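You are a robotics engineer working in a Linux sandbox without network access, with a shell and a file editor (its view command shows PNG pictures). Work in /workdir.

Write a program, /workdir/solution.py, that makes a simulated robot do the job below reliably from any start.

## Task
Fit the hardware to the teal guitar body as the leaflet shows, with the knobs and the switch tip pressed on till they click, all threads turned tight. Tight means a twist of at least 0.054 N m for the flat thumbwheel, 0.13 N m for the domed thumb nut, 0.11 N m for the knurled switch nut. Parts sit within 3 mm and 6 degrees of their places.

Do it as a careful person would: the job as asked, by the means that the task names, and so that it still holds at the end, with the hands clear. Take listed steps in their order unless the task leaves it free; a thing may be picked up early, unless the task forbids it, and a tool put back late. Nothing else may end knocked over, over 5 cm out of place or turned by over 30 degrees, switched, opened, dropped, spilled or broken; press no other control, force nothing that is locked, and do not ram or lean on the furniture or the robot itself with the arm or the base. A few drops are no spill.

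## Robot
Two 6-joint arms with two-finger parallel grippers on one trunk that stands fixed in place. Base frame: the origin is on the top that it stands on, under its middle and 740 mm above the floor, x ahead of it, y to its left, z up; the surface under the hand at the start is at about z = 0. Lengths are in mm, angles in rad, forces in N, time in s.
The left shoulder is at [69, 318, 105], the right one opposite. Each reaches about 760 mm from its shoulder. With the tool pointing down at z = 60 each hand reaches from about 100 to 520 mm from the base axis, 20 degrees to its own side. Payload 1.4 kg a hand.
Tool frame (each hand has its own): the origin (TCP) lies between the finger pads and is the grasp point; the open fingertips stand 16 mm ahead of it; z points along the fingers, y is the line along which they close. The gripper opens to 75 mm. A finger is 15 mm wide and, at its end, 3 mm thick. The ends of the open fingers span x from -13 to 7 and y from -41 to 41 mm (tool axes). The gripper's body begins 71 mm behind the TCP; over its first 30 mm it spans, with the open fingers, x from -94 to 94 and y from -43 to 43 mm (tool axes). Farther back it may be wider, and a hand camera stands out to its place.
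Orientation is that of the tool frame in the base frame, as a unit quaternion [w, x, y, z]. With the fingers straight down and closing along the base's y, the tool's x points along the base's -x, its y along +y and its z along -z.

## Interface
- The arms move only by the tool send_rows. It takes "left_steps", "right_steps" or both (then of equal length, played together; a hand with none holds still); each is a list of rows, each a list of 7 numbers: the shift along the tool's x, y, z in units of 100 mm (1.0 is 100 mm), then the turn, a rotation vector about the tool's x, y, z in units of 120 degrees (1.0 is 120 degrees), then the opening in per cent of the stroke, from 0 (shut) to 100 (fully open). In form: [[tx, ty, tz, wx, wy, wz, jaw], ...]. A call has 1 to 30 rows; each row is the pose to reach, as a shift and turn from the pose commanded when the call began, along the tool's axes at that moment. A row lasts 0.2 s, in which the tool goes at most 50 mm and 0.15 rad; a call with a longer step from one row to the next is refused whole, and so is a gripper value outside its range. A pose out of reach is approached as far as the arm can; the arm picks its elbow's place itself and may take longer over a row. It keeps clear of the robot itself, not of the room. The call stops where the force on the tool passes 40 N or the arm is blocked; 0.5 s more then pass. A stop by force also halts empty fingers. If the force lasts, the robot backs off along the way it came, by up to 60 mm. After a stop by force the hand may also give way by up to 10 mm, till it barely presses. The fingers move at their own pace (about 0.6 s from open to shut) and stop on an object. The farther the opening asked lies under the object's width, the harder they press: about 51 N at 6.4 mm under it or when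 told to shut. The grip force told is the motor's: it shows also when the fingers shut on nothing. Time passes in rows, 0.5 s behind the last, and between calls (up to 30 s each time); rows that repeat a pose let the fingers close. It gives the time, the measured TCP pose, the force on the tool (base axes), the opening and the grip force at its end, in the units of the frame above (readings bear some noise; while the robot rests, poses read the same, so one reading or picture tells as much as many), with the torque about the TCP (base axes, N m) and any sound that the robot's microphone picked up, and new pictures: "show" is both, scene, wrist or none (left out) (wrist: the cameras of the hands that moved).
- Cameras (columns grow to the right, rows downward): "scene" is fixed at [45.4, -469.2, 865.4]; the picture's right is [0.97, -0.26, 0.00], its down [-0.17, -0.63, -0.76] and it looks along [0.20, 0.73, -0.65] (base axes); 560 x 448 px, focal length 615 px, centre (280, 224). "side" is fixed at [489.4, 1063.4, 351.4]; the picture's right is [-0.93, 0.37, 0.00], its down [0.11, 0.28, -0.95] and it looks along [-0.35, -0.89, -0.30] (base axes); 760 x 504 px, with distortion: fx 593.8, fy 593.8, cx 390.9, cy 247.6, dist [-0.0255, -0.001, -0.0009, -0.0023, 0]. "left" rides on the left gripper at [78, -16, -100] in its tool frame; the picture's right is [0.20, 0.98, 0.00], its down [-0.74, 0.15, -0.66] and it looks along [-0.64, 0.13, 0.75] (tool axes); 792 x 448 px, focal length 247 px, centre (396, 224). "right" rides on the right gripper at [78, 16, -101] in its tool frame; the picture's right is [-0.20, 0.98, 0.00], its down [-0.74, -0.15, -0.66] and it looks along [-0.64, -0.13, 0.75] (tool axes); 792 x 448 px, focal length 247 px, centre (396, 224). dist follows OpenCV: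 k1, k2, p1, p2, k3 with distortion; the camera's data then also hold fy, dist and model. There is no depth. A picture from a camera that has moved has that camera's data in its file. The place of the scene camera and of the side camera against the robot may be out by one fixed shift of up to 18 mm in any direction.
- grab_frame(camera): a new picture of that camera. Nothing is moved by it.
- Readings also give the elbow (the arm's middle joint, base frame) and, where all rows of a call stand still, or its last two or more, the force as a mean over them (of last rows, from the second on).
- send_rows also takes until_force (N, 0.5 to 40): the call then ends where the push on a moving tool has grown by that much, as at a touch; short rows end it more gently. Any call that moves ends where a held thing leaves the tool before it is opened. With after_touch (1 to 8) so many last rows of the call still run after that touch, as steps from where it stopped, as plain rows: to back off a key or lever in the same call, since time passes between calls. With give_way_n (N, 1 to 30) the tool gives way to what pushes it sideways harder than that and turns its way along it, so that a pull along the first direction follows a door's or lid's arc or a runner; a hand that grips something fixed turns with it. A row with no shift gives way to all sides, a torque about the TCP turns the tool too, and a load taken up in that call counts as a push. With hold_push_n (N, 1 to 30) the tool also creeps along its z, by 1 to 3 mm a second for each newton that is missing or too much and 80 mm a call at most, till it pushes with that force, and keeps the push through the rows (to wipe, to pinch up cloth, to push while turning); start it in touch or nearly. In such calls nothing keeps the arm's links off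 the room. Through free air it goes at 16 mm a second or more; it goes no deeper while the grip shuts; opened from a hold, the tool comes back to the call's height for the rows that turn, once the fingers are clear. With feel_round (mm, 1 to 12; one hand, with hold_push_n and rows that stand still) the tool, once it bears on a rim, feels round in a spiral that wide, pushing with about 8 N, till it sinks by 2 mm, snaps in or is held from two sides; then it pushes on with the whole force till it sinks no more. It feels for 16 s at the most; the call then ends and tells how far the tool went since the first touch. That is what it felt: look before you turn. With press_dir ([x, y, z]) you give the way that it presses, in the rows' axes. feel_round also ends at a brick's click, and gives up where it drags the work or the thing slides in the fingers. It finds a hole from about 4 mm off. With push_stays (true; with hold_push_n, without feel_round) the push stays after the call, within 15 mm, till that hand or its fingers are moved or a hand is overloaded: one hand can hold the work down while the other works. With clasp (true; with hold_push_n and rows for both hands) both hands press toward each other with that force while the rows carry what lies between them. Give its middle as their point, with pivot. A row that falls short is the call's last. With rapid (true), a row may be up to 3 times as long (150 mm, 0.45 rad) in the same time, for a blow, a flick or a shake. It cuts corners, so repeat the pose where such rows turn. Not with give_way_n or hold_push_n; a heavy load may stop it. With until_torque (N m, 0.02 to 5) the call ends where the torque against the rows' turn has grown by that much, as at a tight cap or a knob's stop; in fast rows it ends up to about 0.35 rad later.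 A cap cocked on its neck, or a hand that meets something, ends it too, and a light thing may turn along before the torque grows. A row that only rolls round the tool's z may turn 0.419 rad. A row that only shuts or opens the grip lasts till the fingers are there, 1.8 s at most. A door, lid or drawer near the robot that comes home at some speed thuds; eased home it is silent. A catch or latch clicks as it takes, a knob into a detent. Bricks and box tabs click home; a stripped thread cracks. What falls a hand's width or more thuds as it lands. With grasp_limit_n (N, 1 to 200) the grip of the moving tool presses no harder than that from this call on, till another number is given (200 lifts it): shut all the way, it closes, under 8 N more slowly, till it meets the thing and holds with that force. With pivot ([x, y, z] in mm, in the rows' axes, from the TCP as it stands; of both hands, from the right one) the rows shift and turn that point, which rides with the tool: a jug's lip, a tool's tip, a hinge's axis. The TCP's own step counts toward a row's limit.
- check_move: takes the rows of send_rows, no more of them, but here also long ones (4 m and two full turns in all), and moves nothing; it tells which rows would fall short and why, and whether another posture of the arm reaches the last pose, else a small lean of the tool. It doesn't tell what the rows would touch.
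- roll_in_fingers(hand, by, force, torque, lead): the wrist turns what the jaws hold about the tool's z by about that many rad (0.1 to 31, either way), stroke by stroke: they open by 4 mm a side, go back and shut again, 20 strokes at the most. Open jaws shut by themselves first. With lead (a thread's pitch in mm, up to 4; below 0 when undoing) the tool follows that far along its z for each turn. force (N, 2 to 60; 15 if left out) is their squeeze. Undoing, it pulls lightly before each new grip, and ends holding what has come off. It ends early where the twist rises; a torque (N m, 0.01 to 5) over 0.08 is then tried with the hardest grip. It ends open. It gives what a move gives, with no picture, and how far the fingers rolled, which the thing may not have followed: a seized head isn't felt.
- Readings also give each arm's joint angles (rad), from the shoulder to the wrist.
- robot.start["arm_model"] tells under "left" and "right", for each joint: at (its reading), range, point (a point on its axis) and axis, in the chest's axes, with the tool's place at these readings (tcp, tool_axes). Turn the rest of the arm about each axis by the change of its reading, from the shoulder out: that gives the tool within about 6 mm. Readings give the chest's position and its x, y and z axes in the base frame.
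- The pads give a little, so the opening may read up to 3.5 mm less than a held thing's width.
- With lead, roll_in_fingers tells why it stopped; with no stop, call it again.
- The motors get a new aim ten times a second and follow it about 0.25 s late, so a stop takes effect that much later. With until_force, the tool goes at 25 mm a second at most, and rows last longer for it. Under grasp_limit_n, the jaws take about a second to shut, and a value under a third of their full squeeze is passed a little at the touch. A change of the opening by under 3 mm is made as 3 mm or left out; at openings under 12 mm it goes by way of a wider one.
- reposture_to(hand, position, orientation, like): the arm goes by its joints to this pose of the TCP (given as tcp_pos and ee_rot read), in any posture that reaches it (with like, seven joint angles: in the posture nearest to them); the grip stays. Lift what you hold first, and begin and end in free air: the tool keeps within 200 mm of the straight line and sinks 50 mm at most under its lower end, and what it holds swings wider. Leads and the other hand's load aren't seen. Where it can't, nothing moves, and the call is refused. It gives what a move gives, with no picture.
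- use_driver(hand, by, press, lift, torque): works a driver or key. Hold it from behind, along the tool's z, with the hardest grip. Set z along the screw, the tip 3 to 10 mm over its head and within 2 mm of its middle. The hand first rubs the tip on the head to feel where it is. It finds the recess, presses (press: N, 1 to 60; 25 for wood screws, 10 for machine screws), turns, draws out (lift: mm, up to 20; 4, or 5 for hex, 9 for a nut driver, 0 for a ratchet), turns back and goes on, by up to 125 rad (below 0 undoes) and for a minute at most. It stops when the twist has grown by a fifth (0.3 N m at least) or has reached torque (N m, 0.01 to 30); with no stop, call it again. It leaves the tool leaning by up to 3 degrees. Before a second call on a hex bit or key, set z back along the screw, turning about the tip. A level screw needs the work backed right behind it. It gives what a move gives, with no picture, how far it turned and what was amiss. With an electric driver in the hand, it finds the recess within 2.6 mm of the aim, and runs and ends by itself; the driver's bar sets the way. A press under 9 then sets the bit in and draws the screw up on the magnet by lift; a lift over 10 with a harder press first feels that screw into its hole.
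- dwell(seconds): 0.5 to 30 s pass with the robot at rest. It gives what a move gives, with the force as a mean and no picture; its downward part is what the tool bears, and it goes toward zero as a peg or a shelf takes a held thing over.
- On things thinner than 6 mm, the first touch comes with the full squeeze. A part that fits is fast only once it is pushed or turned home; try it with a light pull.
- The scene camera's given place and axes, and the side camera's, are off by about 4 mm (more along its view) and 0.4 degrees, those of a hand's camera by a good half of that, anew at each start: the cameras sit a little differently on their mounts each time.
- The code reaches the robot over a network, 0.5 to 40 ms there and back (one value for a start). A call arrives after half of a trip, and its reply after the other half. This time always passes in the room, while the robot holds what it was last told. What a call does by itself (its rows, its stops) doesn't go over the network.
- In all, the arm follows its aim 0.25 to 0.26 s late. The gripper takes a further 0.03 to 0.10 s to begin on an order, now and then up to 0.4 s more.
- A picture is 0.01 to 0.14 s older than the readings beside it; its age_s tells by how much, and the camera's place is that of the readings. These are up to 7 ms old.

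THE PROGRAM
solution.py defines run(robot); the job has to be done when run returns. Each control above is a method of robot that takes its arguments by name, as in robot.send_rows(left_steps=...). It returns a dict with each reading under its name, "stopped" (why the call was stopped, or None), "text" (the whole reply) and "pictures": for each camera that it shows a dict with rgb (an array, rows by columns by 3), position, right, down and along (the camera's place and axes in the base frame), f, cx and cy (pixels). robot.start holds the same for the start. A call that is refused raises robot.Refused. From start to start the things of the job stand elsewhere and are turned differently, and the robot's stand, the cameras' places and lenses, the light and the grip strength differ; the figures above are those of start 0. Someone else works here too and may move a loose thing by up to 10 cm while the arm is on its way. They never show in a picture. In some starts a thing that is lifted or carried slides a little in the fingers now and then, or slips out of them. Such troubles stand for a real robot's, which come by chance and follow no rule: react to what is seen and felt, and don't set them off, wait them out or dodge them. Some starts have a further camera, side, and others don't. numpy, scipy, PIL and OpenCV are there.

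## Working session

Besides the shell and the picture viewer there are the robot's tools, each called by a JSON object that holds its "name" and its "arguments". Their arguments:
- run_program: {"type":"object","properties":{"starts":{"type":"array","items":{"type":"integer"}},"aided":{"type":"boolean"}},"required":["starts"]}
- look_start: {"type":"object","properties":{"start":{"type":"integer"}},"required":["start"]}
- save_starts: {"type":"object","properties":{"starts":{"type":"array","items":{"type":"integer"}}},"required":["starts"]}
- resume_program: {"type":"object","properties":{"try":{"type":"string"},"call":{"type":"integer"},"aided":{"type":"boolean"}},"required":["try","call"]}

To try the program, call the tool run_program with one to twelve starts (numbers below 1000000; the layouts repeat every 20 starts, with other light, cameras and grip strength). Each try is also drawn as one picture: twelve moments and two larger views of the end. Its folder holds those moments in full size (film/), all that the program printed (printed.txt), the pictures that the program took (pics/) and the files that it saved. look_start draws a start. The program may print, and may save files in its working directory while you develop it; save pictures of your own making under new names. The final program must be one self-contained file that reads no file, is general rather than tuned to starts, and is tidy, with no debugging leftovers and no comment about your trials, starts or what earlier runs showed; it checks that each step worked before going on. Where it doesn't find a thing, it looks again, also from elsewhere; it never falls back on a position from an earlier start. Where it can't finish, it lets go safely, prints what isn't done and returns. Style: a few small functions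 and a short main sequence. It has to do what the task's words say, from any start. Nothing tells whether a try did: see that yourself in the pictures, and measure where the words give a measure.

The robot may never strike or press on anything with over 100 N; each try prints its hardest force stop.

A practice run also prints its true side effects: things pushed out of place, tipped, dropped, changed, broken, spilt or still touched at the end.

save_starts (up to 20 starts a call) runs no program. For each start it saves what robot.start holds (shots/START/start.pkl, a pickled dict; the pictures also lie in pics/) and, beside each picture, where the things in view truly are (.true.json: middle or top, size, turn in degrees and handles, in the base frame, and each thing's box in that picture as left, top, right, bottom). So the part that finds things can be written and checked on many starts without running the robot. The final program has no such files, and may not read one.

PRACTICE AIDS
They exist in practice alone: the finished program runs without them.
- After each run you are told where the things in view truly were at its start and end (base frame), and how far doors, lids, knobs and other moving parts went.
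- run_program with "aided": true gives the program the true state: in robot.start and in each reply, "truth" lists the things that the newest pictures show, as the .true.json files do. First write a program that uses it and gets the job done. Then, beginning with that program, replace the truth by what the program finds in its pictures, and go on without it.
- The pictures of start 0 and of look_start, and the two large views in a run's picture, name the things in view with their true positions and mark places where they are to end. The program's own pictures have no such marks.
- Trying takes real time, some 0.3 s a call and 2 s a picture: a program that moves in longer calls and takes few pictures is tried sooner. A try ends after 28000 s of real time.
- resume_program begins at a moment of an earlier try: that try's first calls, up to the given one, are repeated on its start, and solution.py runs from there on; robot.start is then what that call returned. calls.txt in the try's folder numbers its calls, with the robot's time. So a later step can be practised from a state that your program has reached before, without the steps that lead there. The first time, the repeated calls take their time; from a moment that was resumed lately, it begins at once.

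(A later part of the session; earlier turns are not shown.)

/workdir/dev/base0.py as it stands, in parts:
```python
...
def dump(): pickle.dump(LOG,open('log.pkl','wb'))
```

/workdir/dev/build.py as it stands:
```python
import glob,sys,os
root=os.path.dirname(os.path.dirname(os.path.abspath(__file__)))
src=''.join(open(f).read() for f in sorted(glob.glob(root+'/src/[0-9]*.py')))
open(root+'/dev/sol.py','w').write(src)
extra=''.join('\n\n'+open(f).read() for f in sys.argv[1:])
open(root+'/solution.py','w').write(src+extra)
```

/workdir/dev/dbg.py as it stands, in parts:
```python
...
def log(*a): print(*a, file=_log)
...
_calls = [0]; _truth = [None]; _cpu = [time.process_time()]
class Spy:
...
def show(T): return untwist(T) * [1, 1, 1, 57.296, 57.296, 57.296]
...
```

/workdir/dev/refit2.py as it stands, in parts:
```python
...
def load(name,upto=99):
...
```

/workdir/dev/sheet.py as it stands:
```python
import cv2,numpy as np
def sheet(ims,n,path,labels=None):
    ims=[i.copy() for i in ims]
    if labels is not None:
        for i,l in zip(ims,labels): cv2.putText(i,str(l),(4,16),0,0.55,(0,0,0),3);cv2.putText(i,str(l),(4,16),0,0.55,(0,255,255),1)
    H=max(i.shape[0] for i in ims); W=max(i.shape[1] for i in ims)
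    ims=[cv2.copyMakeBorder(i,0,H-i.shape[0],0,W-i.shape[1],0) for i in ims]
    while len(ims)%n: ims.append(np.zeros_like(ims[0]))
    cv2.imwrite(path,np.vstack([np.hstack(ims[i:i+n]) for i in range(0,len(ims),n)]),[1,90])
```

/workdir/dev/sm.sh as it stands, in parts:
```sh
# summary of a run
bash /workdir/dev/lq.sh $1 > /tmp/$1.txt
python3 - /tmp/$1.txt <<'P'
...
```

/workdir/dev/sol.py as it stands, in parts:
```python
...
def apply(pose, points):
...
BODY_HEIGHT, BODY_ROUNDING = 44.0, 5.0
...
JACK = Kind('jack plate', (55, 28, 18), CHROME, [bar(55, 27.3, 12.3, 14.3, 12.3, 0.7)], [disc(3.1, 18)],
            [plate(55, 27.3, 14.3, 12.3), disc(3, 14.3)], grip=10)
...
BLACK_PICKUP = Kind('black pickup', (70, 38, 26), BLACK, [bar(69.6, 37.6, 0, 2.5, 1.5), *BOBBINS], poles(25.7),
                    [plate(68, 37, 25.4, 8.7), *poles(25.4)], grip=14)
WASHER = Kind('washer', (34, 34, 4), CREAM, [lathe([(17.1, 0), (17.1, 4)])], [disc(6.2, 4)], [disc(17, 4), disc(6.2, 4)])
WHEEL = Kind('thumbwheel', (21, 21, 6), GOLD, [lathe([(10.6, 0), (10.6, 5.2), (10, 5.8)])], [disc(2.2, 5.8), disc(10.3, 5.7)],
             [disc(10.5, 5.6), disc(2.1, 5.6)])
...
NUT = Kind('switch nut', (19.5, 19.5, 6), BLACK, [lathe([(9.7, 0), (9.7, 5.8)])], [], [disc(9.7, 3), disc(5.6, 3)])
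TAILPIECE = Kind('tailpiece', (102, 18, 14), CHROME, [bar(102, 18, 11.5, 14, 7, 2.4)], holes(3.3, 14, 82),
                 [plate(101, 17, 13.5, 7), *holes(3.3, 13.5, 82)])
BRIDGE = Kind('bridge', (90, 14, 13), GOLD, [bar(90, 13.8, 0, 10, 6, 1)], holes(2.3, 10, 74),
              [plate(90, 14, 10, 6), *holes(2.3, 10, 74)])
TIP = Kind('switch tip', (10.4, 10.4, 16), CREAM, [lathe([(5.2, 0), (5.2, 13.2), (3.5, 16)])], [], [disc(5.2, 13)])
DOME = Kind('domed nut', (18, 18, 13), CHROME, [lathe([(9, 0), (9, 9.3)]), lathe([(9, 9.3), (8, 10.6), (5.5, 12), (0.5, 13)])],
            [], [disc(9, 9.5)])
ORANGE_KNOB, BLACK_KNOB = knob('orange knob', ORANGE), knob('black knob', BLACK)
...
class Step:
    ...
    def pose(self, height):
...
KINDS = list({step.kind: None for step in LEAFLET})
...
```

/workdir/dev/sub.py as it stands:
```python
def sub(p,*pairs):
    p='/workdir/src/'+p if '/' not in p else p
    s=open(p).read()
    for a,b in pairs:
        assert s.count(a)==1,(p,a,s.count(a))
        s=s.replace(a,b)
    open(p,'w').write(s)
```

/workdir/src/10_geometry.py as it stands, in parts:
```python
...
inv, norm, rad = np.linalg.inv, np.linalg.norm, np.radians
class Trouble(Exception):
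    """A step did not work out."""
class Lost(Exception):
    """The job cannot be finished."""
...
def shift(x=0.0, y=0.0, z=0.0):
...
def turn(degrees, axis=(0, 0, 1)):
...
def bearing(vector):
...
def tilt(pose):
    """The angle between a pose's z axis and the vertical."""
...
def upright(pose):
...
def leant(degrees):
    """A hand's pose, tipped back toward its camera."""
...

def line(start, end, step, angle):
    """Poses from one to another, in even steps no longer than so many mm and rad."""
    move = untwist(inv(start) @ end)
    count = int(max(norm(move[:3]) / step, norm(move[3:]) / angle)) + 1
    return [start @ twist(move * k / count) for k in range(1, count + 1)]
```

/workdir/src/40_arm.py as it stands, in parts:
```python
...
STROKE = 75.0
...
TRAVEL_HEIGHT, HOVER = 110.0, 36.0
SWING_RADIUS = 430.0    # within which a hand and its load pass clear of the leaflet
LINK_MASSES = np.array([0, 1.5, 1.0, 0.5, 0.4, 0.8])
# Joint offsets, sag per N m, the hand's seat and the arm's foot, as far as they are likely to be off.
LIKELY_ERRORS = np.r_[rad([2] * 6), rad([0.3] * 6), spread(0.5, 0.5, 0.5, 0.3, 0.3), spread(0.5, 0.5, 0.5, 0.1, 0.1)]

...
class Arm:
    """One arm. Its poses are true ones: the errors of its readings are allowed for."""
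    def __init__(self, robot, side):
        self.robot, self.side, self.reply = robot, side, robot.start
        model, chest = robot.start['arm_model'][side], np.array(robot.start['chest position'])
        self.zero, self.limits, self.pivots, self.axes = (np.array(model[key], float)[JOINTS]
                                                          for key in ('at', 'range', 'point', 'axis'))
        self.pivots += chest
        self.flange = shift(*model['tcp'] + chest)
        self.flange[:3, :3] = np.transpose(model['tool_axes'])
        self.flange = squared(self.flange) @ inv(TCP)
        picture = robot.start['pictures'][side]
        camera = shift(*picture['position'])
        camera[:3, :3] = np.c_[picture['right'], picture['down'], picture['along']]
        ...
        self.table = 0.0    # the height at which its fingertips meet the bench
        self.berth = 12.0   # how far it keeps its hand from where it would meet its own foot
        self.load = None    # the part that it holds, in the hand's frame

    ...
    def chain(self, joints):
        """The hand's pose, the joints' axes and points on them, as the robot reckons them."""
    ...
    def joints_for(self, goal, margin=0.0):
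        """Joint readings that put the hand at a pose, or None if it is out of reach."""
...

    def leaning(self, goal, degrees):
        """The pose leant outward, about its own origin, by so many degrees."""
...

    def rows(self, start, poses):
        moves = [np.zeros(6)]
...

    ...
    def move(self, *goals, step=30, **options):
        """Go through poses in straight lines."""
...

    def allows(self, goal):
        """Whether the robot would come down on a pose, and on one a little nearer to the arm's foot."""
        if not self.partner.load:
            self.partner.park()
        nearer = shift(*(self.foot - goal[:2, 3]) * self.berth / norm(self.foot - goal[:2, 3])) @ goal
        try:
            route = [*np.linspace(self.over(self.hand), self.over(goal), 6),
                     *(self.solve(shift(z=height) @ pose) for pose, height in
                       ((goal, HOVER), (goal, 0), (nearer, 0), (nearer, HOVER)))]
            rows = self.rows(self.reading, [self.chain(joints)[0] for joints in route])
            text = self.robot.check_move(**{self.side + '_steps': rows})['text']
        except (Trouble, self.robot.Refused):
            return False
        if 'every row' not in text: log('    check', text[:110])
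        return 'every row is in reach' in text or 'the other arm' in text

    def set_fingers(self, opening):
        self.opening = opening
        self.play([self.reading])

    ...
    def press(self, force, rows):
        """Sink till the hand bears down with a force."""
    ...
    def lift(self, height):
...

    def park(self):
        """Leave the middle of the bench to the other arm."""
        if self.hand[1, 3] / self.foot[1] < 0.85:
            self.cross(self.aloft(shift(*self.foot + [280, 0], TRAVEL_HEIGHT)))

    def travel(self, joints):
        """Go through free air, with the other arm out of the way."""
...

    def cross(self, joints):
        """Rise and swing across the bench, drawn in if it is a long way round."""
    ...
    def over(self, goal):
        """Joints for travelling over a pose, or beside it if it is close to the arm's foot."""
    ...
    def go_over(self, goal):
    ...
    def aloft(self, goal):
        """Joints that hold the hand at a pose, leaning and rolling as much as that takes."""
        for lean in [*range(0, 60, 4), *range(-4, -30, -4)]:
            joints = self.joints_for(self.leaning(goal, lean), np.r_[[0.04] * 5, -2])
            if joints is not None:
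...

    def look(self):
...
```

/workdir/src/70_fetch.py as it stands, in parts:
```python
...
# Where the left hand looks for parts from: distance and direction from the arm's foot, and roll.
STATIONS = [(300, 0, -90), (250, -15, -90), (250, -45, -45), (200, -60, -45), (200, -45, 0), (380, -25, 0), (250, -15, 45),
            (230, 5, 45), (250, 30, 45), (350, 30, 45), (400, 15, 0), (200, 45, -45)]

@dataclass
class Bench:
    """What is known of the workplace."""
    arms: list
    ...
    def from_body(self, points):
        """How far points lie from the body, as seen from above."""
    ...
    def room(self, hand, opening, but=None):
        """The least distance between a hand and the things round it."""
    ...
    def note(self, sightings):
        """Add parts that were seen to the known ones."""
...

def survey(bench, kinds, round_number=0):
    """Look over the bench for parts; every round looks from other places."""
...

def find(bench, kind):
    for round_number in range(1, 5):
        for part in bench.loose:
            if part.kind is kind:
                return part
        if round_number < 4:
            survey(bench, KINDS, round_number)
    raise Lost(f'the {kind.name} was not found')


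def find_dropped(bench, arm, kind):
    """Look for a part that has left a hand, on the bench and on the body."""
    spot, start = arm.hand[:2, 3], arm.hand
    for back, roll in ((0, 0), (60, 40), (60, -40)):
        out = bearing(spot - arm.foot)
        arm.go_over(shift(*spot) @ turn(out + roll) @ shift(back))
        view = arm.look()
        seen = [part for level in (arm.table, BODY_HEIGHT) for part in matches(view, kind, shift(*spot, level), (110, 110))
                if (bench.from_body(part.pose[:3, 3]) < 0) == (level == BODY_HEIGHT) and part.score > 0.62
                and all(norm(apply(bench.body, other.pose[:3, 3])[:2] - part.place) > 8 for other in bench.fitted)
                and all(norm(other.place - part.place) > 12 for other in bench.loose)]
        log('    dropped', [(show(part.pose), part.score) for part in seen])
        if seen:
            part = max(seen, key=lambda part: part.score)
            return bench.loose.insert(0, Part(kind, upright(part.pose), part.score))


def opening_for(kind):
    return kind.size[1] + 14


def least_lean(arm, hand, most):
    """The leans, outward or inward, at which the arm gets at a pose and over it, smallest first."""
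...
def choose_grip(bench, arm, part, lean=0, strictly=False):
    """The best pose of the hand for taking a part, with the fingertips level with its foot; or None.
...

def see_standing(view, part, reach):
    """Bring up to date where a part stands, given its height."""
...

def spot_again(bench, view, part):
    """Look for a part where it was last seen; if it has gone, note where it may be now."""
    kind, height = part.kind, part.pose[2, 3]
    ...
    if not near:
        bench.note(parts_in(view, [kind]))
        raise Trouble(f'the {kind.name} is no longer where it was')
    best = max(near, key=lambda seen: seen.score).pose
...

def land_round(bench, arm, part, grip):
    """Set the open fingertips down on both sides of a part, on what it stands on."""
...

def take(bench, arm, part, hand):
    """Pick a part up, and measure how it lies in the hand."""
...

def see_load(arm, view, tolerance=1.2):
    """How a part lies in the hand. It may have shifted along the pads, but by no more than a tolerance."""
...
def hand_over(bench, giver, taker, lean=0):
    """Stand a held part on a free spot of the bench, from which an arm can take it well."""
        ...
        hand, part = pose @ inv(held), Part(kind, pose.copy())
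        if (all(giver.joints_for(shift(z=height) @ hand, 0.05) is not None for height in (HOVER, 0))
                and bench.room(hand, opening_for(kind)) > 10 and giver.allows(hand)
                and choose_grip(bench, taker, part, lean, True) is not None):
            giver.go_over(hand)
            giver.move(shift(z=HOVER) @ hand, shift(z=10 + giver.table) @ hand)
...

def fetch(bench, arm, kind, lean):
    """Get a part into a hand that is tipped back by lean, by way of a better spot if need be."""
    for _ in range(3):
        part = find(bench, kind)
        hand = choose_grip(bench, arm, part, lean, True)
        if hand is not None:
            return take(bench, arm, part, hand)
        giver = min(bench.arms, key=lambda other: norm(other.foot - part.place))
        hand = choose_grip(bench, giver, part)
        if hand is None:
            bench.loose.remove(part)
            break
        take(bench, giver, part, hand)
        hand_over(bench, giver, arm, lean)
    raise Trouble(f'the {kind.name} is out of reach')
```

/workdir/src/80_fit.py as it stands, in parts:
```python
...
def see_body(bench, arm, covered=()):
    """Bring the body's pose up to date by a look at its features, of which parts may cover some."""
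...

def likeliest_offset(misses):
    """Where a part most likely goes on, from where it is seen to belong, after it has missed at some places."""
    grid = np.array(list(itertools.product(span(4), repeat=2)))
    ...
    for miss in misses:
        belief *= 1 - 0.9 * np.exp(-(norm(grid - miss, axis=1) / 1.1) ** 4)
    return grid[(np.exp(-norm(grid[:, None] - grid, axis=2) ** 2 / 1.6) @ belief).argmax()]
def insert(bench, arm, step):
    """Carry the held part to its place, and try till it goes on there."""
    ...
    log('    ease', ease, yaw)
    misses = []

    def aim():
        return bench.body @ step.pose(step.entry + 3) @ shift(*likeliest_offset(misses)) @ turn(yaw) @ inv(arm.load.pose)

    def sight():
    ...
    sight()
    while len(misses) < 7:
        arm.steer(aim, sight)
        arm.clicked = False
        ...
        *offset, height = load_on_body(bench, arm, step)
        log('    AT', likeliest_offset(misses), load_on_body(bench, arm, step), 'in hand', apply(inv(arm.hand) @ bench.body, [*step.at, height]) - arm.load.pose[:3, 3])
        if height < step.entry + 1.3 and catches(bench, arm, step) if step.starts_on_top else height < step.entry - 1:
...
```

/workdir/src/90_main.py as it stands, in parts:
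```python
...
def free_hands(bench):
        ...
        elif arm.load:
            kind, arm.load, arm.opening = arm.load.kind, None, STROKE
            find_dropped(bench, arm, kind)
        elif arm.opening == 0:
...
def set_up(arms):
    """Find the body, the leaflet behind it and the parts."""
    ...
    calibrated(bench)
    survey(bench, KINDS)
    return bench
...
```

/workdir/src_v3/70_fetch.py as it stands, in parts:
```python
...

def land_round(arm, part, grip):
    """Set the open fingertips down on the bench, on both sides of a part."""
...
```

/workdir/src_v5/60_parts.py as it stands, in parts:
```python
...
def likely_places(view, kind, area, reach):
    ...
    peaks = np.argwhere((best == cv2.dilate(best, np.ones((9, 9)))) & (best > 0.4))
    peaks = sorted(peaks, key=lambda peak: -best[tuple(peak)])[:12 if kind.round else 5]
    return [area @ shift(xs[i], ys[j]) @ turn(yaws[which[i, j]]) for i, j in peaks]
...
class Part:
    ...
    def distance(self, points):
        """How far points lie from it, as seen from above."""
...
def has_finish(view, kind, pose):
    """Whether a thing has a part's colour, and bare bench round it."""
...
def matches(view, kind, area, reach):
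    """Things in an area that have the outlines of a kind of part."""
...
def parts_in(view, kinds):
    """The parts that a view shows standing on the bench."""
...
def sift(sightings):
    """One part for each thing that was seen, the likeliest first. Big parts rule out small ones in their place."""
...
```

```bash
cd /workdir/dev; cat > /tmp/p1.py <<'E'
import sys,re; sys.path.insert(0,'/workdir/dev')
from sub import sub
def between(p,a,b,new):
    p='/workdir/src/'+p;s=open(p).read();i=s.index(a);j=s.index(b,i);open(p,'w').write(s[:i]+new+s[j:])
sub('10_geometry.py',("""def line(start""",'''def pointed(hand, way, degrees):
    """A hand's pose, leant about the fingertips so that they point a way."""
    heading = rad(bearing(way))
    return shift(*hand[:3, 3]) @ turn(degrees, (np.sin(heading), -np.cos(heading), 0)) @ shift(*-hand[:3, 3]) @ hand


def line(start'''))
between('40_arm.py','    def leaning(','    def rows(','''    def to_robot(self, pose):
        """The way from a pose to the nearest thing of the robot's that stands on the bench."""
        return min((foot - pose[:2, 3] for foot in (self.foot, self.partner.foot, np.zeros(2))), key=norm)

''')
between('40_arm.py','    def allows(','    def set_fingers(','''    def allows(self, goal):
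        """Whether the arm can come down on a pose, with a berth to spare from the robot itself."""
        nearer = shift(*self.berth * self.to_robot(goal) / norm(self.to_robot(goal))) @ goal
        stages = [self.joints_for(shift(z=height) @ pose, margin) for pose, height, margin in
                  ((goal, HOVER, 0.04), (goal, 0, 0.04), (nearer, 0, 0), (nearer, HOVER, 0))]
        if any(joints is None for joints in stages):
            return False
        if not self.partner.load:
            self.partner.park()
        try:
            route = [*np.linspace(self.over(self.hand), self.over(goal), 6), *stages]
            rows = self.rows(self.reading, [self.chain(joints)[0] for joints in route])
            text = self.robot.check_move(**{self.side + '_steps': rows})['text']
        except (Trouble, self.robot.Refused):
            return False
        if 'every row' not in text: log('    check', text[:110])
        return 'every row is in reach' in text or 'the other arm' in text and self.partner.load is not None

''')
between('40_arm.py','    def park(','    def travel(','''    def park(self):
        """Leave the middle of the bench to the other arm."""
        if (PARKING[self.side] - bearing(self.hand[:2, 3] - self.foot)) * np.sign(self.foot[1]) > 10:
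            self.cross(self.aloft(shift(*self.foot, TRAVEL_HEIGHT) @ turn(PARKING[self.side]) @ shift(280)))

''')
sub('40_arm.py',("self.leaning(goal, lean), np.r_","pointed(goal, goal[:2, 3] - self.foot, lean), np.r_"),
("SWING_RADIUS = 430.0    # within which a hand and its load pass clear of the leaflet\n","SWING_RADIUS = 430.0    # within which a hand and its load pass clear of the leaflet\nBERTH = 12.0\nPARKING = {'left': 40, 'right': 0}\n"),
("        self.berth = 12.0   # how far it keeps its hand from where it would meet its own foot\n","        self.berth = BERTH  # how far it keeps from where it would meet the robot\n"))
sub('60_parts.py',("[:12 if kind.round else 5]","[:20 if kind.round else 5]"))
between('70_fetch.py','STATIONS = ','\n\n@dataclass','''STATIONS = [(300, 0, -90), (250, -15, -90), (200, -30, -110), (270, -50, -45), (200, -60, -45), (200, -45, 0), (380, -25, 0),
            (250, -15, 45), (230, 5, 45), (200, 30, 110), (320, 45, 60), (350, 30, 45), (400, 15, 0), (200, 45, -45)]
''')
between('70_fetch.py','def find(','def opening_for(','''def find(bench, kind):
    for round_number in range(4):
        for part in bench.loose:
            if part.kind is kind:
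                return part
        if round_number < 3:
            survey(bench, [kind], round_number)
    raise Lost(f'the {kind.name} was not found')


def look_round(bench, arm, kind):
    """Look for a part that has gone astray near a hand, on the bench and on the body."""
    spot, sightings = arm.hand[:2, 3], []
    known = [Part(part.kind, bench.body @ part.pose) for part in bench.fitted] + bench.loose
    arm.opening = STROKE
    for ahead, roll in ((0, 0), (-60, 0), (0, 60), (60, 0), (0, -60)):
        arm.go_over(shift(*spot) @ turn(bearing(spot - arm.foot) + roll) @ shift(ahead))
        view = arm.look()
        for level in (arm.table, BODY_HEIGHT):
            for part in matches(view, kind, shift(*spot, level), (130, 130)):
                if (part.score > 0.62 and (bench.from_body(part.pose[:3, 3]) < 0) == (level == BODY_HEIGHT)
                        and all(other.distance(part.pose[:3, 3]) > 0 for other in known)
                        and (level == BODY_HEIGHT or has_finish(view, kind, inv(view.camera) @ part.pose))):
                    sightings.append(Part(kind, upright(part.pose), part.score))
        log('    dropped', [(show(part.pose), round(part.score, 2)) for part in sightings])
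        if any(part.score > 0.8 for part in sightings):
            break
    bench.loose[:0] = sift(sightings)[:1]


''')
between('70_fetch.py','def least_lean(','def see_standing(','''def grips(bench, arm, part, lean, reaching):
    """Poses of a hand round a part, with the fingertips level with its foot, each with its awkwardness.
    The hand is tipped back by lean; for reaching, it also leans outward or round the robot."""
    kind, outward = part.kind, part.place - arm.foot
    ways = [outward] + [way for way in [arm.to_robot(part.pose)] if norm(way) < 200]
    leans = [(outward, 0), *itertools.product(ways, range(4, 37, 4) if reaching else ())]
    places = (0, -25, 25) if kind.size[0] > 3 * kind.size[1] else (0,)
    for roll, along, (way, extra) in itertools.product(range(0, 360, 15 if kind.round else 180), places, leans):
        hand = pointed(part.pose @ shift(along) @ turn(roll) @ leant(lean), way, extra)
        away, sideways = abs((bearing(hand[:3, 0]) - bearing(outward) + 180) % 360 - 180), abs(hand[2, 1])
        if away < 118 and norm(outward) < 680 and sideways * (kind.size[1] + 7) < kind.size[2] - 2:
            crowding = max(0, 7 - bench.room(hand, opening_for(kind), part))
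            yield extra + (120 if kind.round else 45) * sideways + 4 * crowding + abs(along) / 4 + away / 60, arm, hand


def good_grip(bench, arm, part, lean):
    """The best pose of a hand, tipped back by lean, for taking a part; or None."""
    choices = sorted(grips(bench, arm, part, lean, False), key=lambda choice: choice[0])
    return next((hand for cost, _, hand in choices if cost < 18 and arm.allows(hand)), None)


def any_grip(bench, part):
    """An arm that gets at a part, and the pose of its hand."""
    choices = sorted((choice for arm in bench.arms for choice in grips(bench, arm, part, 0, True)), key=lambda choice: choice[0])
    for _, arm, hand in choices:
        if arm.allows(hand):
            return arm, hand
    bench.loose.remove(part)
    raise Trouble(f'the {part.kind.name} is out of reach')


''')
between('70_fetch.py','def take(','def see_load(','''def close_on(bench, arm, part, grip, height):
    """Shut the fingers on a part, at a height over its foot; returns how it should lie in the hand."""
    kind, on_bench = part.kind, part.pose[2, 3] < BODY_HEIGHT / 2
    if on_bench:
        part.pose[2, 3] = arm.table
    land_round(bench, arm, part, grip)
    if on_bench:
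        arm.table = (arm.table + part.pose[2, 3]) / 2
    raised = shift(z=height) @ arm.hand
    for _ in range(3):
        if raised[2, 3] - arm.hand[2, 3] > 1.2:
            arm.move(raised, step=5)
    held = inv(arm.hand) @ part.pose
    arm.set_fingers(0)
    if not -3.5 < arm.gap + 1.5 - kind.size[1] < 3.5 + abs(held[1, 2]) * kind.size[2]:
        raise Trouble(f'the fingers missed the {kind.name}')
    if height:
        arm.press(3, 3)
        held[2, 3] = (inv(arm.hand) @ part.pose)[2, 3] - 0.6
    held = turn(np.degrees(np.arcsin(held[1, 2])), (1, 0, 0)) @ held
    askew = bearing(held[:3, 0]) if kind.round else (bearing(held[:3, 0]) + 90) % 180 - 90
    return shift(y=-held[1, 3]) @ held @ turn(-askew)


def take(bench, arm, part, hand, height=0):
    """Pick a part up."""
    arm.opening = opening_for(part.kind)
    arm.go_over(hand)
    bench.loose.remove(part)
    try:
        arm.load = Part(part.kind, close_on(bench, arm, part, inv(part.pose) @ hand, height))
    except Trouble:
        arm.set_fingers(opening_for(part.kind))
        look_round(bench, arm, part.kind)
        raise
    arm.berth = BERTH
    arm.lift(HOVER)


''')
between('70_fetch.py','def fetch(','    raise Trouble(f\'the {kind.name} is out of reach\')','''def fetch(bench, arm, kind, lean):
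    """Get a part into a hand that is tipped back by lean, by way of a better spot if need be."""
    for _ in range(3):
        part = find(bench, kind)
        hand = good_grip(bench, arm, part, lean)
        if hand is not None:
            take(bench, arm, part, hand, kind.grip)
            arm.load.pose = see_load(arm, arm.look(), 2.2)
            return
        giver, hand = any_grip(bench, part)
        take(bench, giver, part, hand)
        hand_over(bench, giver, arm, lean)
''')
sub('70_fetch.py',
("""        bench.note(parts_in(view, [kind]))
""",""),
("def spot_again(bench, view, part):\n    \"\"\"Look for a part where it was last seen; if it has gone, note where it may be now.\"\"\"","def spot_again(view, part):\n    \"\"\"Look for a part where it was last seen.\"\"\""),
("    spot_again(bench, view, part)","    spot_again(view, part)"),
("def land_round(bench, arm, part, grip)","def land_round(arm, part, grip)"),
("    land_round(bench, arm, part, grip)","    land_round(arm, part, grip)"),
("def close_on(bench, arm","def close_on(arm"),("close_on(bench, arm, part, inv","close_on(arm, part, inv"),
("""        if (all(giver.joints_for(shift(z=height) @ hand, 0.05) is not None for height in (HOVER, 0))
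                and bench.room(hand, opening_for(kind)) > 10 and giver.allows(hand)
                and choose_grip(bench, taker, part, lean, True) is not None):
""","""        if bench.room(hand, opening_for(kind)) > 10 and giver.allows(hand) and good_grip(bench, taker, part, lean) is not None:
"""),
("def survey(bench, kinds, round_number=0):","def survey(bench, kinds, round_number):"))
sub('80_fit.py',
("""def likeliest_offset(misses):
    \"\"\"Where a part most likely goes on, from where it is seen to belong, after it has missed at some places.\"\"\"""",
"""def likeliest_offset(misses, play):
    \"\"\"Where a part with some play most likely goes on, from where it is seen to belong, after some misses.\"\"\""""),
("axis=1) / 1.1) ** 4)","axis=1) / play) ** 4)"),
("""    misses = []
""","""    misses, play = [], 0.6 if step.kind is JACK else 1.1
"""),
("shift(*likeliest_offset(misses)) @ turn(yaw)","shift(*likeliest_offset(misses, play)) @ turn(yaw)"),
("log('    AT', likeliest_offset(misses),","log('    AT', likeliest_offset(misses, play),"),
("""    sight()
    while len(misses) < 7:""","""    arm.load.pose = see_load(arm, see_body(bench, arm), 1.5)
    while len(misses) < 9:"""))
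s=open('/workdir/src/90_main.py').read().replace('find_dropped','look_round').replace("survey(bench, KINDS)","survey(bench, KINDS, 0)").replace("""            kind, arm.load, arm.opening = arm.load.kind, None, STROKE
""","""            kind, arm.load = arm.load.kind, None
""");open('/workdir/src/90_main.py','w').write(s)
sub('70_fetch.py',("""    for round_number in range(4):
        for part""","""    for round_number in range(1, 5):
        for part"""),("if round_number < 3:","if round_number < 4:"))
E
python3 /tmp/p1.py; cat > e_grip.py <<'E'
def run(robot):
    robot = Spy(robot)
    bench = set_up([a for arms in [[Arm(robot, 'left'), Arm(robot, 'right')]] for a in arms if setattr(arms[0], 'partner', arms[1]) or setattr(arms[1], 'partner', arms[0]) or True])
    for p in bench.loose: log(p.kind.name, show(p.pose), p.score)
    bench.body = shift(0, -900) @ bench.body
    cases = [(TIP, x, y, 0) for x, y in ((102, 239), (84, -26), (70, -50), (75, 20), (110, 191), (80, 225), (130, 300), (100, 365))]
    cases += [(ORANGE_KNOB, x, y, 0) for x, y in ((153, 307), (140, 300), (84, 152), (114, 424), (110, 370))] + [(DOME, 141, 359, 0), (WHEEL, 147, 397, 0), (WHEEL, 135, 330, 0), (NUT, 140, 280, 0), (WASHER, 150, 300, 0)]
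    cases += [(BLACK_PICKUP, x, y, w) for x, y in ((150, 215), (130, 228), (160, 300), (115, 55)) for w in (54, 90, 125)]
    cases += [(TAILPIECE, 650, 450, w) for w in (70, 100, 120)] + [(BRIDGE, 560, 520, 90), (TAILPIECE, 520, 640, 110)]
    for kind, x, y, w in cases:
        part = Part(kind, shift(x, y) @ turn(w)); bench.loose = [part]; t = time.process_time(); n = _calls[0]
        try:
            arm, hand = any_grip(bench, part)
            log('CASE', kind.name, x, y, w, arm.side, 'tilt %.0f sideways %.0f heading %.0f' % (tilt(hand), np.degrees(np.arcsin(hand[2, 1])), bearing(hand[:3, 0])), 'cpu %.1f calls %d' % (time.process_time() - t, _calls[0] - n))
        except Trouble as e: log('CASE', kind.name, x, y, w, e, 'cpu %.1f calls %d' % (time.process_time() - t, _calls[0] - n))
E
python3 build.py dbg.py e_grip.py; python3 -c "import sol"
```

```text
(no output)
```

{"name": "run_program", "arguments": {"starts": [75]}}

```text
start 75: the program ran to its end; ended at 379 s after 2352 calls; force stops 0; side effects: none; picture: runs/029_start75/film.png
truly, at the start (base frame, mm): open black pickup middle [216.0, 445.0, 13.0], turned -5.0 degrees; cream pickup ring middle [380.0, 416.0, 4.0], turned -1.0 degrees; covered gold pickup middle [311.0, 434.0, 13.0], turned 8.0 degrees; cream pickup ring middle [459.0, 418.0, 4.0], turned -17.0 degrees; saddle bridge middle [422.0, 577.0, 7.0], turned 8.0 degrees; tailpiece middle [483.0, 598.0, 7.0], turned 28.0 degrees; jack plate middle [377.0, 621.0, 9.0], turned -90.0 degrees; cream switch washer middle [290.0, 536.0, 2.0], turned -86.0 degrees; flat thumbwheel middle [150.0, 646.0, 3.0], turned -87.0 degrees; domed thumb nut middle [274.0, 629.0, 7.0], turned -90.0 degrees; flat thumbwheel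 middle [272.0, 586.0, 3.0], turned -79.0 degrees; domed thumb nut middle [160.0, 566.0, 7.0], turned -104.0 degrees; black knob middle [376.0, 558.0, 8.0], turned -112.0 degrees; black knob middle [321.0, 591.0, 8.0], turned -115.0 degrees; orange knob middle [114.0, 424.0, 8.0], turned -118.0 degrees; orange knob middle [242.0, 527.0, 8.0], turned -108.0 degrees
truly, at the end (base frame, mm): open black pickup middle [216.0, 445.0, 13.0], turned -5.0 degrees; cream pickup ring middle [380.0, 416.0, 4.0], turned -1.0 degrees; covered gold pickup middle [311.0, 434.0, 13.0], turned 8.0 degrees; cream pickup ring middle [459.0, 418.0, 4.0], turned -17.0 degrees; saddle bridge middle [422.0, 577.0, 7.0], turned 8.0 degrees; tailpiece middle [483.0, 598.0, 7.0], turned 28.0 degrees; jack plate middle [377.0, 621.0, 9.0], turned -90.0 degrees; cream switch washer middle [290.0, 536.0, 2.0], turned -86.0 degrees; flat thumbwheel middle [150.0, 646.0, 3.0], turned -87.0 degrees; domed thumb nut middle [274.0, 629.0, 7.0], turned -90.0 degrees; flat thumbwheel middle [272.0, 586.0, 3.0], turned -79.0 degrees; domed thumb nut middle [160.0, 566.0, 7.0], turned -104.0 degrees; black knob middle [376.0, 558.0, 8.0], turned -112.0 degrees; black knob middle [321.0, 591.0, 8.0], turned -115.0 degrees; orange knob middle [114.0, 424.0, 8.0], turned -118.0 degrees; orange knob middle [242.0, 527.0, 8.0], turned -108.0 degrees
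```

```bash
cd /workdir; grep -v "^ " runs/029_start75/log.txt | cut -c1-120; grep "check " runs/029_start75/log.txt | sed -E 's/row [0-9, ]+\(row [0-9]+/ /; s/short by.*//' | sort | uniq -c | sort -rn | head
```

```text
body [337.07 161.43  43.69   0.     0.    -0.81]
switch nut [375.92 504.42  -0.15   0.     0.    87.27] 0.9787721922679442
orange knob [101.49 430.46  -0.13   0.     0.    87.07] 0.9654808138600645
washer [279.16 540.14   0.06   0.     0.   116.58] 0.9679611703219012
orange knob [235.87 532.6    0.06   0.     0.    11.36] 0.9470466092341328
black knob [314.26 598.45  -0.03   0.     0.   151.33] 0.9606624614746411
thumbwheel [263.99 594.04   0.32   0.     0.   151.35] 0.9663809075035338
black knob [372.44 563.12  -0.06   0.     0.    25.57] 0.936515502488851
ring [372.8  418.09   1.01   0.     0.    88.19] 0.9699293114943189
gold pickup [302.66 435.68   1.39   0.     0.   -82.34] 0.9166445602840866
thumbwheel [144.15 658.39   0.22   0.     0.    11.25] 0.9491128196768213
tailpiece [474.87 598.39   0.76   0.     0.   116.37] 0.9415333026203953
bridge [413.92 578.63   0.     0.     0.   -83.41] 0.9603785489332993
ring [453.07 419.46   0.34   0.     0.    71.83] 0.9570859518356885
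jack plate [372.1  626.32   0.47   0.     0.   -91.47] 0.8988721757095438
black pickup [207.88 449.54   0.22   0.     0.    83.62] 0.8503466511884987
domed nut [271.83 637.98   0.11   0.     0.    11.24] 0.8373372113591696
switch tip [104.14 243.46  -0.23   0.     0.   -78.03] 0.7839151823003554
domed nut [153.34 574.04   0.17   0.     0.    61.96] 0.7888353743716368
CASE switch tip 102 239 0 the switch tip is out of reach cpu 32.0 calls 434
CASE switch tip 84 -26 0 left tilt 0 sideways 0 heading -60 cpu 0.6 calls 8
CASE switch tip 70 -50 0 left tilt 0 sideways 0 heading -75 cpu 0.4 calls 4
CASE switch tip 75 20 0 right tilt 0 sideways 0 heading 0 cpu 1.0 calls 24
CASE switch tip 110 191 0 left tilt 0 sideways 0 heading -30 cpu 0.8 calls 5
CASE switch tip 80 225 0 the switch tip is out of reach cpu 31.0 calls 466
CASE switch tip 130 300 0 left tilt 20 sideways 10 heading 32 cpu 21.9 calls 139
CASE switch tip 100 365 0 left tilt 36 sideways -24 heading 9 cpu 38.5 calls 237
CASE orange knob 153 307 0 left tilt 8 sideways 5 heading 45 cpu 9.8 calls 65
CASE orange knob 140 300 0 left tilt 16 sideways 8 heading 31 cpu 17.4 calls 109
CASE orange knob 84 152 0 left tilt 0 sideways 0 heading -60 cpu 0.5 calls 3
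CASE orange knob 114 424 0 left tilt 0 sideways 0 heading 90 cpu 0.4 calls 4
CASE orange knob 110 370 0 left tilt 32 sideways -20 heading 10 cpu 32.8 calls 228
CASE domed nut 141 359 0 left tilt 24 sideways 4 heading 46 cpu 16.9 calls 108
CASE thumbwheel 147 397 0 left tilt 0 sideways 0 heading 75 cpu 0.4 calls 4
CASE thumbwheel 135 330 0 left tilt 36 sideways 5 heading 32 cpu 19.3 calls 121
CASE switch nut 140 280 0 left tilt 16 sideways 8 heading 16 cpu 17.4 calls 106
CASE washer 150 300 0 the washer is out of reach cpu 8.5 calls 44
CASE black pickup 150 215 54 left tilt 12 sideways 12 heading 54 cpu 1.6 calls 15
CASE black pickup 150 215 90 left tilt 16 sideways -12 heading -91 cpu 1.4 calls 10
CASE black pickup 150 215 125 left tilt 24 sideways -5 heading -56 cpu 1.8 calls 14
CASE black pickup 130 228 54 the black pickup is out of reach cpu 3.2 calls 40
CASE black pickup 130 228 90 the black pickup is out of reach cpu 2.8 calls 26
CASE black pickup 130 228 125 the black pickup is out of reach cpu 2.7 calls 26
CASE black pickup 160 300 54 left tilt 16 sideways 13 heading 55 cpu 1.3 calls 9
CASE black pickup 160 300 90 left tilt 28 sideways -28 heading -90 cpu 3.4 calls 29
CASE black pickup 160 300 125 left tilt 16 sideways -13 heading -56 cpu 1.4 calls 9
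CASE black pickup 115 55 54 right tilt 0 sideways 0 heading 54 cpu 0.0 calls 1
CASE black pickup 115 55 90 right tilt 0 sideways 0 heading 90 cpu 0.0 calls 1
CASE black pickup 115 55 125 left tilt 0 sideways 0 heading -55 cpu 0.0 calls 1
CASE tailpiece 650 450 70 left tilt 32 sideways -26 heading 74 cpu 0.1 calls 1
CASE tailpiece 650 450 100 left tilt 28 sideways -28 heading 100 cpu 0.8 calls 1
CASE tailpiece 650 450 120 left tilt 20 sideways -19 heading 119 cpu 1.4 calls 1
CASE bridge 560 520 90 left tilt 32 sideways -29 heading 93 cpu 0.1 calls 1
CASE tailpiece 520 640 110 left tilt 12 sideways 12 heading -70 cpu 2.3 calls 1
   1853     check left hand would fall short:  : the arm would meet the robot's body; 
    383     check right hand would fall short:  : the arm would meet the other arm; 
     30     check right hand would fall short:  : the arm would meet the robot's body; 
```

```bash
cd /workdir/dev; cat > e_grip.py <<'E'
import re
def run(robot):
    arms = [Arm(robot, 'left'), Arm(robot, 'right')]; arms[0].partner, arms[1].partner = arms[::-1]
    res = []
    for arm, park in ((arms[0], None), (arms[1], 40), (arms[1], 100), (arms[1], -5)):
        if park is not None: arms[0].cross(arms[0].aloft(shift(*arms[0].foot, TRAVEL_HEIGHT) @ turn(park) @ shift(330)))
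        for x, y in ((102, 239),):
            P = shift(x, y); toward = arm.to_robot(P); toward /= norm(toward)
            for heading, way, lean in itertools.product(range(0, 360, 15), (-90, -60, -30, 0, 30, 60, 90), (12, 20, 28, 36, 44, 52)):
                hand = pointed(P @ turn(heading), turn(way)[:2, :2] @ toward, lean)
                if apply(hand, [(a, b, 86) for a in (-94, 94) for b in (-43, 43)])[:, 2].min() < 0 or abs(hand[2, 1]) > 0.65: continue
                if abs((bearing(hand[:3, 0]) - bearing(P[:2, 3] - arm.foot) + 180) % 360 - 180) > 135: continue
                stages = [arm.joints_for(shift(*toward * b, h) @ hand, 0.02) for b, h in ((0, HOVER), (0, 0), (4, 0), (8, 0), (12, 0), (18, 0))]
                if any(j is None for j in stages[:2]): continue
                try: route = [*np.linspace(arm.over(arm.hand), arm.over(hand), 6), *[j for j in stages if j is not None]]
                except Trouble: continue
                text = robot.check_move(**{arm.side + '_steps': arm.rows(arm.reading, [arm.chain(j)[0] for j in route])})['text']
                bad = [] if 'every row' in text else [int(k) for k in re.search(r'short: row ([0-9, ]+)', text).group(1).replace(',', ' ').split()]
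                short = re.search(r'short by ([0-9.]+)', text)
                res.append((arm.side, park, x, y, heading, way, lean, bad, float(short.group(1)) if short else 0, hand, stages[1], text[:150]))
        pickle.dump(res, open('res.pkl', 'wb'))
E
python3 build.py dbg.py e_grip.py
```

```text
(no output)
```

{"name": "run_program", "arguments": {"starts": [75]}}

```text
start 75: the program ran to its end; ended at 198 s after 1125 calls; force stops 0; side effects: none; picture: runs/030_start75/film.png
truly, at the start (base frame, mm): open black pickup middle [216.0, 445.0, 13.0], turned -5.0 degrees; cream pickup ring middle [380.0, 416.0, 4.0], turned -1.0 degrees; covered gold pickup middle [311.0, 434.0, 13.0], turned 8.0 degrees; cream pickup ring middle [459.0, 418.0, 4.0], turned -17.0 degrees; saddle bridge middle [422.0, 577.0, 7.0], turned 8.0 degrees; tailpiece middle [483.0, 598.0, 7.0], turned 28.0 degrees; jack plate middle [377.0, 621.0, 9.0], turned -90.0 degrees; cream switch washer middle [290.0, 536.0, 2.0], turned -86.0 degrees; flat thumbwheel middle [150.0, 646.0, 3.0], turned -87.0 degrees; domed thumb nut middle [274.0, 629.0, 7.0], turned -90.0 degrees; flat thumbwheel middle [272.0, 586.0, 3.0], turned -79.0 degrees; domed thumb nut middle [160.0, 566.0, 7.0], turned -104.0 degrees; black knob middle [376.0, 558.0, 8.0], turned -112.0 degrees; black knob middle [321.0, 591.0, 8.0], turned -115.0 degrees; orange knob middle [114.0, 424.0, 8.0], turned -118.0 degrees; orange knob middle [242.0, 527.0, 8.0], turned -108.0 degrees
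truly, at the end (base frame, mm): open black pickup middle [216.0, 445.0, 13.0], turned -5.0 degrees; cream pickup ring middle [380.0, 416.0, 4.0], turned -1.0 degrees; covered gold pickup middle [311.0, 434.0, 13.0], turned 8.0 degrees; cream pickup ring middle [459.0, 418.0, 4.0], turned -17.0 degrees; saddle bridge middle [422.0, 577.0, 7.0], turned 8.0 degrees; tailpiece middle [483.0, 598.0, 7.0], turned 28.0 degrees; jack plate middle [377.0, 621.0, 9.0], turned -90.0 degrees; cream switch washer middle [290.0, 536.0, 2.0], turned -86.0 degrees; flat thumbwheel middle [150.0, 646.0, 3.0], turned -87.0 degrees; domed thumb nut middle [274.0, 629.0, 7.0], turned -90.0 degrees; flat thumbwheel middle [272.0, 586.0, 3.0], turned -79.0 degrees; domed thumb nut middle [160.0, 566.0, 7.0], turned -104.0 degrees; black knob middle [376.0, 558.0, 8.0], turned -112.0 degrees; black knob middle [321.0, 591.0, 8.0], turned -115.0 degrees; orange knob middle [114.0, 424.0, 8.0], turned -118.0 degrees; orange knob middle [242.0, 527.0, 8.0], turned -108.0 degrees
```

```bash
cd /workdir/dev; cat > t1.py <<'E'
from rep import *
import collections
res=pickle.load(open(sorted(glob.glob('../runs/*/res.pkl'))[-1],'rb'));print(len(res))
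G=collections.defaultdict(list)
for r in res: G[r[:4]].append(r)
for k,v in G.items():
    print(k,len(v),collections.Counter(min(r[7]+[13]) for r in v))
    for r in sorted(v,key=lambda r:(-min(r[7]+[13]),r[6],r[8]))[:14]:
        h=r[9];print('   heading %d way %d lean %d'%r[4:7],r[7],r[8],'side %.0f low %.0f'%(np.degrees(np.arcsin(h[2,1])),apply(h,[(a,b,86) for a in(-94,94) for b in(-43,43)])[:,2].min()),r[10])
E
python3 t1.py
```

```text
1121
('left', None, 102, 239) 470 Counter({7: 468, 12: 1, 8: 1})
   heading 0 way 0 lean 44 [12] 8.0 side 35 low 0 [0.8  0.33 2.33 1.25 1.68 0.85]
   heading 0 way 30 lean 36 [8, 9, 10, 11, 12] 34.0 side 15 low 9 [0.53 0.2  2.42 1.16 1.52 0.52]
   heading 345 way 0 lean 12 [7, 8, 9, 10, 11, 12] 11.0 side 8 low 63 [ 0.77 -0.32  2.6   1.07  1.61  0.52]
   heading 345 way 30 lean 12 [7, 8, 9, 10, 11, 12] 11.0 side 2 low 63 [ 0.64 -0.32  2.6   1.06  1.53  0.38]
   heading 345 way 60 lean 12 [7, 8, 9, 10, 11, 12] 11.0 side -4 low 63 [ 0.52 -0.37  2.63  1.05  1.45  0.25]
   heading 345 way -30 lean 12 [7, 8, 9, 10, 11, 12] 15.0 side 11 low 69 [ 0.9  -0.38  2.61  1.08  1.69  0.65]
   heading 345 way 90 lean 12 [7, 8, 9, 10, 11, 12] 17.0 side -9 low 65 [ 0.42 -0.47  2.67  1.05  1.39  0.15]
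   heading 330 way -90 lean 12 [7, 8, 9, 10, 11, 12] 22.0 side 11 low 68 [ 1.14 -0.58  2.67  1.08  1.78  0.62]
   heading 330 way -60 lean 12 [7, 8, 9, 10, 11, 12] 22.0 side 12 low 74 [ 1.07 -0.44  2.63  1.07  1.74  0.56]
   heading 330 way -30 lean 12 [7, 8, 9, 10, 11, 12] 22.0 side 10 low 66 [ 0.97 -0.34  2.6   1.07  1.68  0.45]
   heading 330 way 0 lean 12 [7, 8, 9, 10, 11, 12] 22.0 side 5 low 63 [ 0.84 -0.29  2.58  1.06  1.6   0.32]
   heading 330 way 30 lean 12 [7, 8, 9, 10, 11, 12] 22.0 side -1 low 64 [ 0.72 -0.3   2.59  1.05  1.51  0.19]
   heading 330 way 60 lean 12 [7, 8, 9, 10, 11, 12] 22.0 side -7 low 63 [ 0.6  -0.36  2.62  1.05  1.44  0.07]
   heading 345 way -60 lean 12 [7, 8, 9, 10, 11, 12] 22.0 side 12 low 72 [ 1.   -0.48  2.64  1.09  1.75  0.75]
('right', 40, 102, 239) 217 Counter({7: 135, 6: 82})
   heading 330 way -90 lean 12 [7, 8, 9, 10, 11, 12] 69.0 side 11 low 68 [1.47 0.95 0.87 1.18 1.73 1.99]
   heading 330 way -60 lean 12 [7, 8, 9, 10, 11, 12] 69.0 side 12 low 74 [1.44 0.87 1.05 1.03 1.63 1.96]
   heading 330 way -30 lean 12 [7, 8, 9, 10, 11, 12] 69.0 side 10 low 66 [1.4  0.87 1.06 1.01 1.52 1.93]
   heading 330 way 0 lean 12 [7, 8, 9, 10, 11, 12] 73.0 side 5 low 63 [1.37 0.95 0.93 1.12 1.42 1.9 ]
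   heading 90 way -30 lean 20 [7, 8, 9, 10, 11, 12] 35.0 side 2 low 48 [ 1.48  1.01  0.77  1.02  1.51 -0.08]
   heading 90 way -60 lean 20 [7, 8, 9, 10, 11] 38.0 side -8 low 45 [ 1.54  1.06  0.68  1.09  1.71 -0.05]
   heading 105 way -30 lean 20 [7, 8, 9, 10, 11, 12] 41.0 side -4 low 47 [ 1.5   0.99  0.8   1.    1.52 -0.32]
   heading 75 way -60 lean 20 [7, 8, 9, 10, 11] 50.0 side -4 low 47 [1.52 1.05 0.69 1.08 1.7  0.19]
   heading 75 way -30 lean 20 [7, 8, 9, 10, 11, 12] 55.0 side 7 low 46 [1.46 1.01 0.77 1.02 1.51 0.16]
   heading 105 way -60 lean 20 [7, 8, 9, 10, 11] 63.0 side -13 low 47 [ 1.56  1.05  0.71  1.07  1.72 -0.29]
   heading 330 way -60 lean 20 [7, 8, 9, 10, 11, 12] 67.0 side 20 low 64 [1.46 0.73 1.33 0.75 1.68 1.96]
   heading 330 way -30 lean 20 [7, 8, 9, 10, 11, 12] 67.0 side 16 low 50 [1.39 0.74 1.35 0.72 1.48 1.93]
   heading 150 way -30 lean 20 [7, 8, 9, 10, 11, 12] 68.0 side -16 low 50 [ 1.55  0.87  1.05  0.88  1.54 -1.06]
   heading 330 way -90 lean 20 [7, 8, 9, 10, 11, 12] 68.0 side 18 low 54 [1.51 0.84 1.11 0.98 1.84 2.01]
('right', 100, 102, 239) 217 Counter({7: 211, 6: 6})
   heading 0 way -30 lean 12 [7, 8, 9, 10, 11, 12] 21.0 side 12 low 74 [1.4  1.   0.81 1.13 1.52 1.4 ]
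   heading 0 way -60 lean 12 [7, 8, 9, 10, 11, 12] 23.0 side 11 low 68 [1.43 1.   0.78 1.16 1.63 1.43]
   heading 195 way -30 lean 12 [7, 8, 9, 10, 11, 12] 25.0 side -12 low 72 [ 1.57  0.88  1.03  1.02  1.55 -1.84]
   heading 195 way 0 lean 12 [7, 8, 9, 10, 11, 12] 25.0 side -11 low 69 [ 1.53  0.93  0.91  1.13  1.45 -1.86]
   heading 330 way 0 lean 12 [7, 8, 9, 10, 11, 12] 29.0 side 5 low 63 [1.37 0.95 0.93 1.12 1.42 1.9 ]
   heading 345 way 0 lean 12 [7, 8, 9, 10, 11, 12] 31.0 side 8 low 63 [1.36 1.02 0.79 1.19 1.42 1.63]
   heading 330 way -30 lean 12 [7, 8, 9, 10, 11, 12] 32.0 side 10 low 66 [1.4  0.87 1.06 1.01 1.52 1.93]
   heading 345 way -30 lean 12 [7, 8, 9, 10, 11, 12] 32.0 side 11 low 69 [1.39 0.93 0.95 1.06 1.52 1.66]
   heading 195 way -60 lean 12 [7, 8, 9, 10, 11, 12] 34.0 side -9 low 65 [ 1.6   0.91  0.98  1.06  1.67 -1.81]
   heading 330 way -90 lean 12 [7, 8, 9, 10, 11, 12] 34.0 side 11 low 68 [1.47 0.95 0.87 1.18 1.73 1.99]
   heading 330 way -60 lean 12 [7, 8, 9, 10, 11, 12] 34.0 side 12 low 74 [1.44 0.87 1.05 1.03 1.63 1.96]
   heading 345 way -90 lean 12 [7, 8, 9, 10, 11, 12] 34.0 side 9 low 65 [1.47 1.03 0.71 1.26 1.73 1.72]
   heading 345 way -60 lean 12 [7, 8, 9, 10, 11, 12] 34.0 side 12 low 72 [1.43 0.93 0.93 1.08 1.63 1.69]
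   heading 180 way 0 lean 12 [7, 8, 9, 10, 11, 12] 36.0 side -10 low 66 [ 1.53  1.01  0.77  1.2   1.45 -1.6 ]
('right', -5, 102, 239) 217 Counter({6: 178, 5: 39})
   heading 345 way 0 lean 12 [6, 7, 8, 9, 10, 11, 12] 39.0 side 8 low 63 [1.36 1.02 0.79 1.19 1.42 1.63]
   heading 330 way 0 lean 12 [6, 7, 8, 9, 10, 11, 12] 43.0 side 5 low 63 [1.37 0.95 0.93 1.12 1.42 1.9 ]
   heading 330 way -30 lean 12 [6, 7, 8, 9, 10, 11, 12] 49.0 side 10 low 66 [1.4  0.87 1.06 1.01 1.52 1.93]
   heading 345 way -30 lean 12 [6, 7, 8, 9, 10, 11, 12] 61.0 side 11 low 69 [1.39 0.93 0.95 1.06 1.52 1.66]
   heading 0 way -30 lean 12 [6, 7, 8, 9, 10, 11, 12] 62.0 side 12 low 74 [1.4  1.   0.81 1.13 1.52 1.4 ]
   heading 330 way -60 lean 12 [6, 7, 8, 9, 10, 11, 12] 69.0 side 12 low 74 [1.44 0.87 1.05 1.03 1.63 1.96]
   heading 195 way 0 lean 12 [6, 7, 8, 9, 10, 11, 12] 76.0 side -11 low 69 [ 1.53  0.93  0.91  1.13  1.45 -1.86]
   heading 330 way -90 lean 12 [6, 7, 8, 9, 10, 11, 12] 79.0 side 11 low 68 [1.47 0.95 0.87 1.18 1.73 1.99]
   heading 0 way -60 lean 12 [6, 7, 8, 9, 10, 11, 12] 82.0 side 11 low 68 [1.43 1.   0.78 1.16 1.63 1.43]
   heading 345 way -60 lean 12 [6, 7, 8, 9, 10, 11, 12] 83.0 side 12 low 72 [1.43 0.93 0.93 1.08 1.63 1.69]
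   heading 345 way -90 lean 12 [6, 7, 8, 9, 10, 11, 12] 96.0 side 9 low 65 [1.47 1.03 0.71 1.26 1.73 1.72]
   heading 180 way 0 lean 12 [6, 7, 8, 9, 10, 11, 12] 138.0 side -10 low 66 [ 1.53  1.01  0.77  1.2   1.45 -1.6 ]
   heading 195 way -30 lean 12 [6, 7, 8, 9, 10, 11, 12] 145.0 side -12 low 72 [ 1.57  0.88  1.03  1.02  1.55 -1.84]
   heading 165 way -30 lean 12 [6, 7, 8, 9, 10, 11, 12] 154.0 side -11 low 69 [ 1.57  1.02  0.75  1.16  1.55 -1.31]
```

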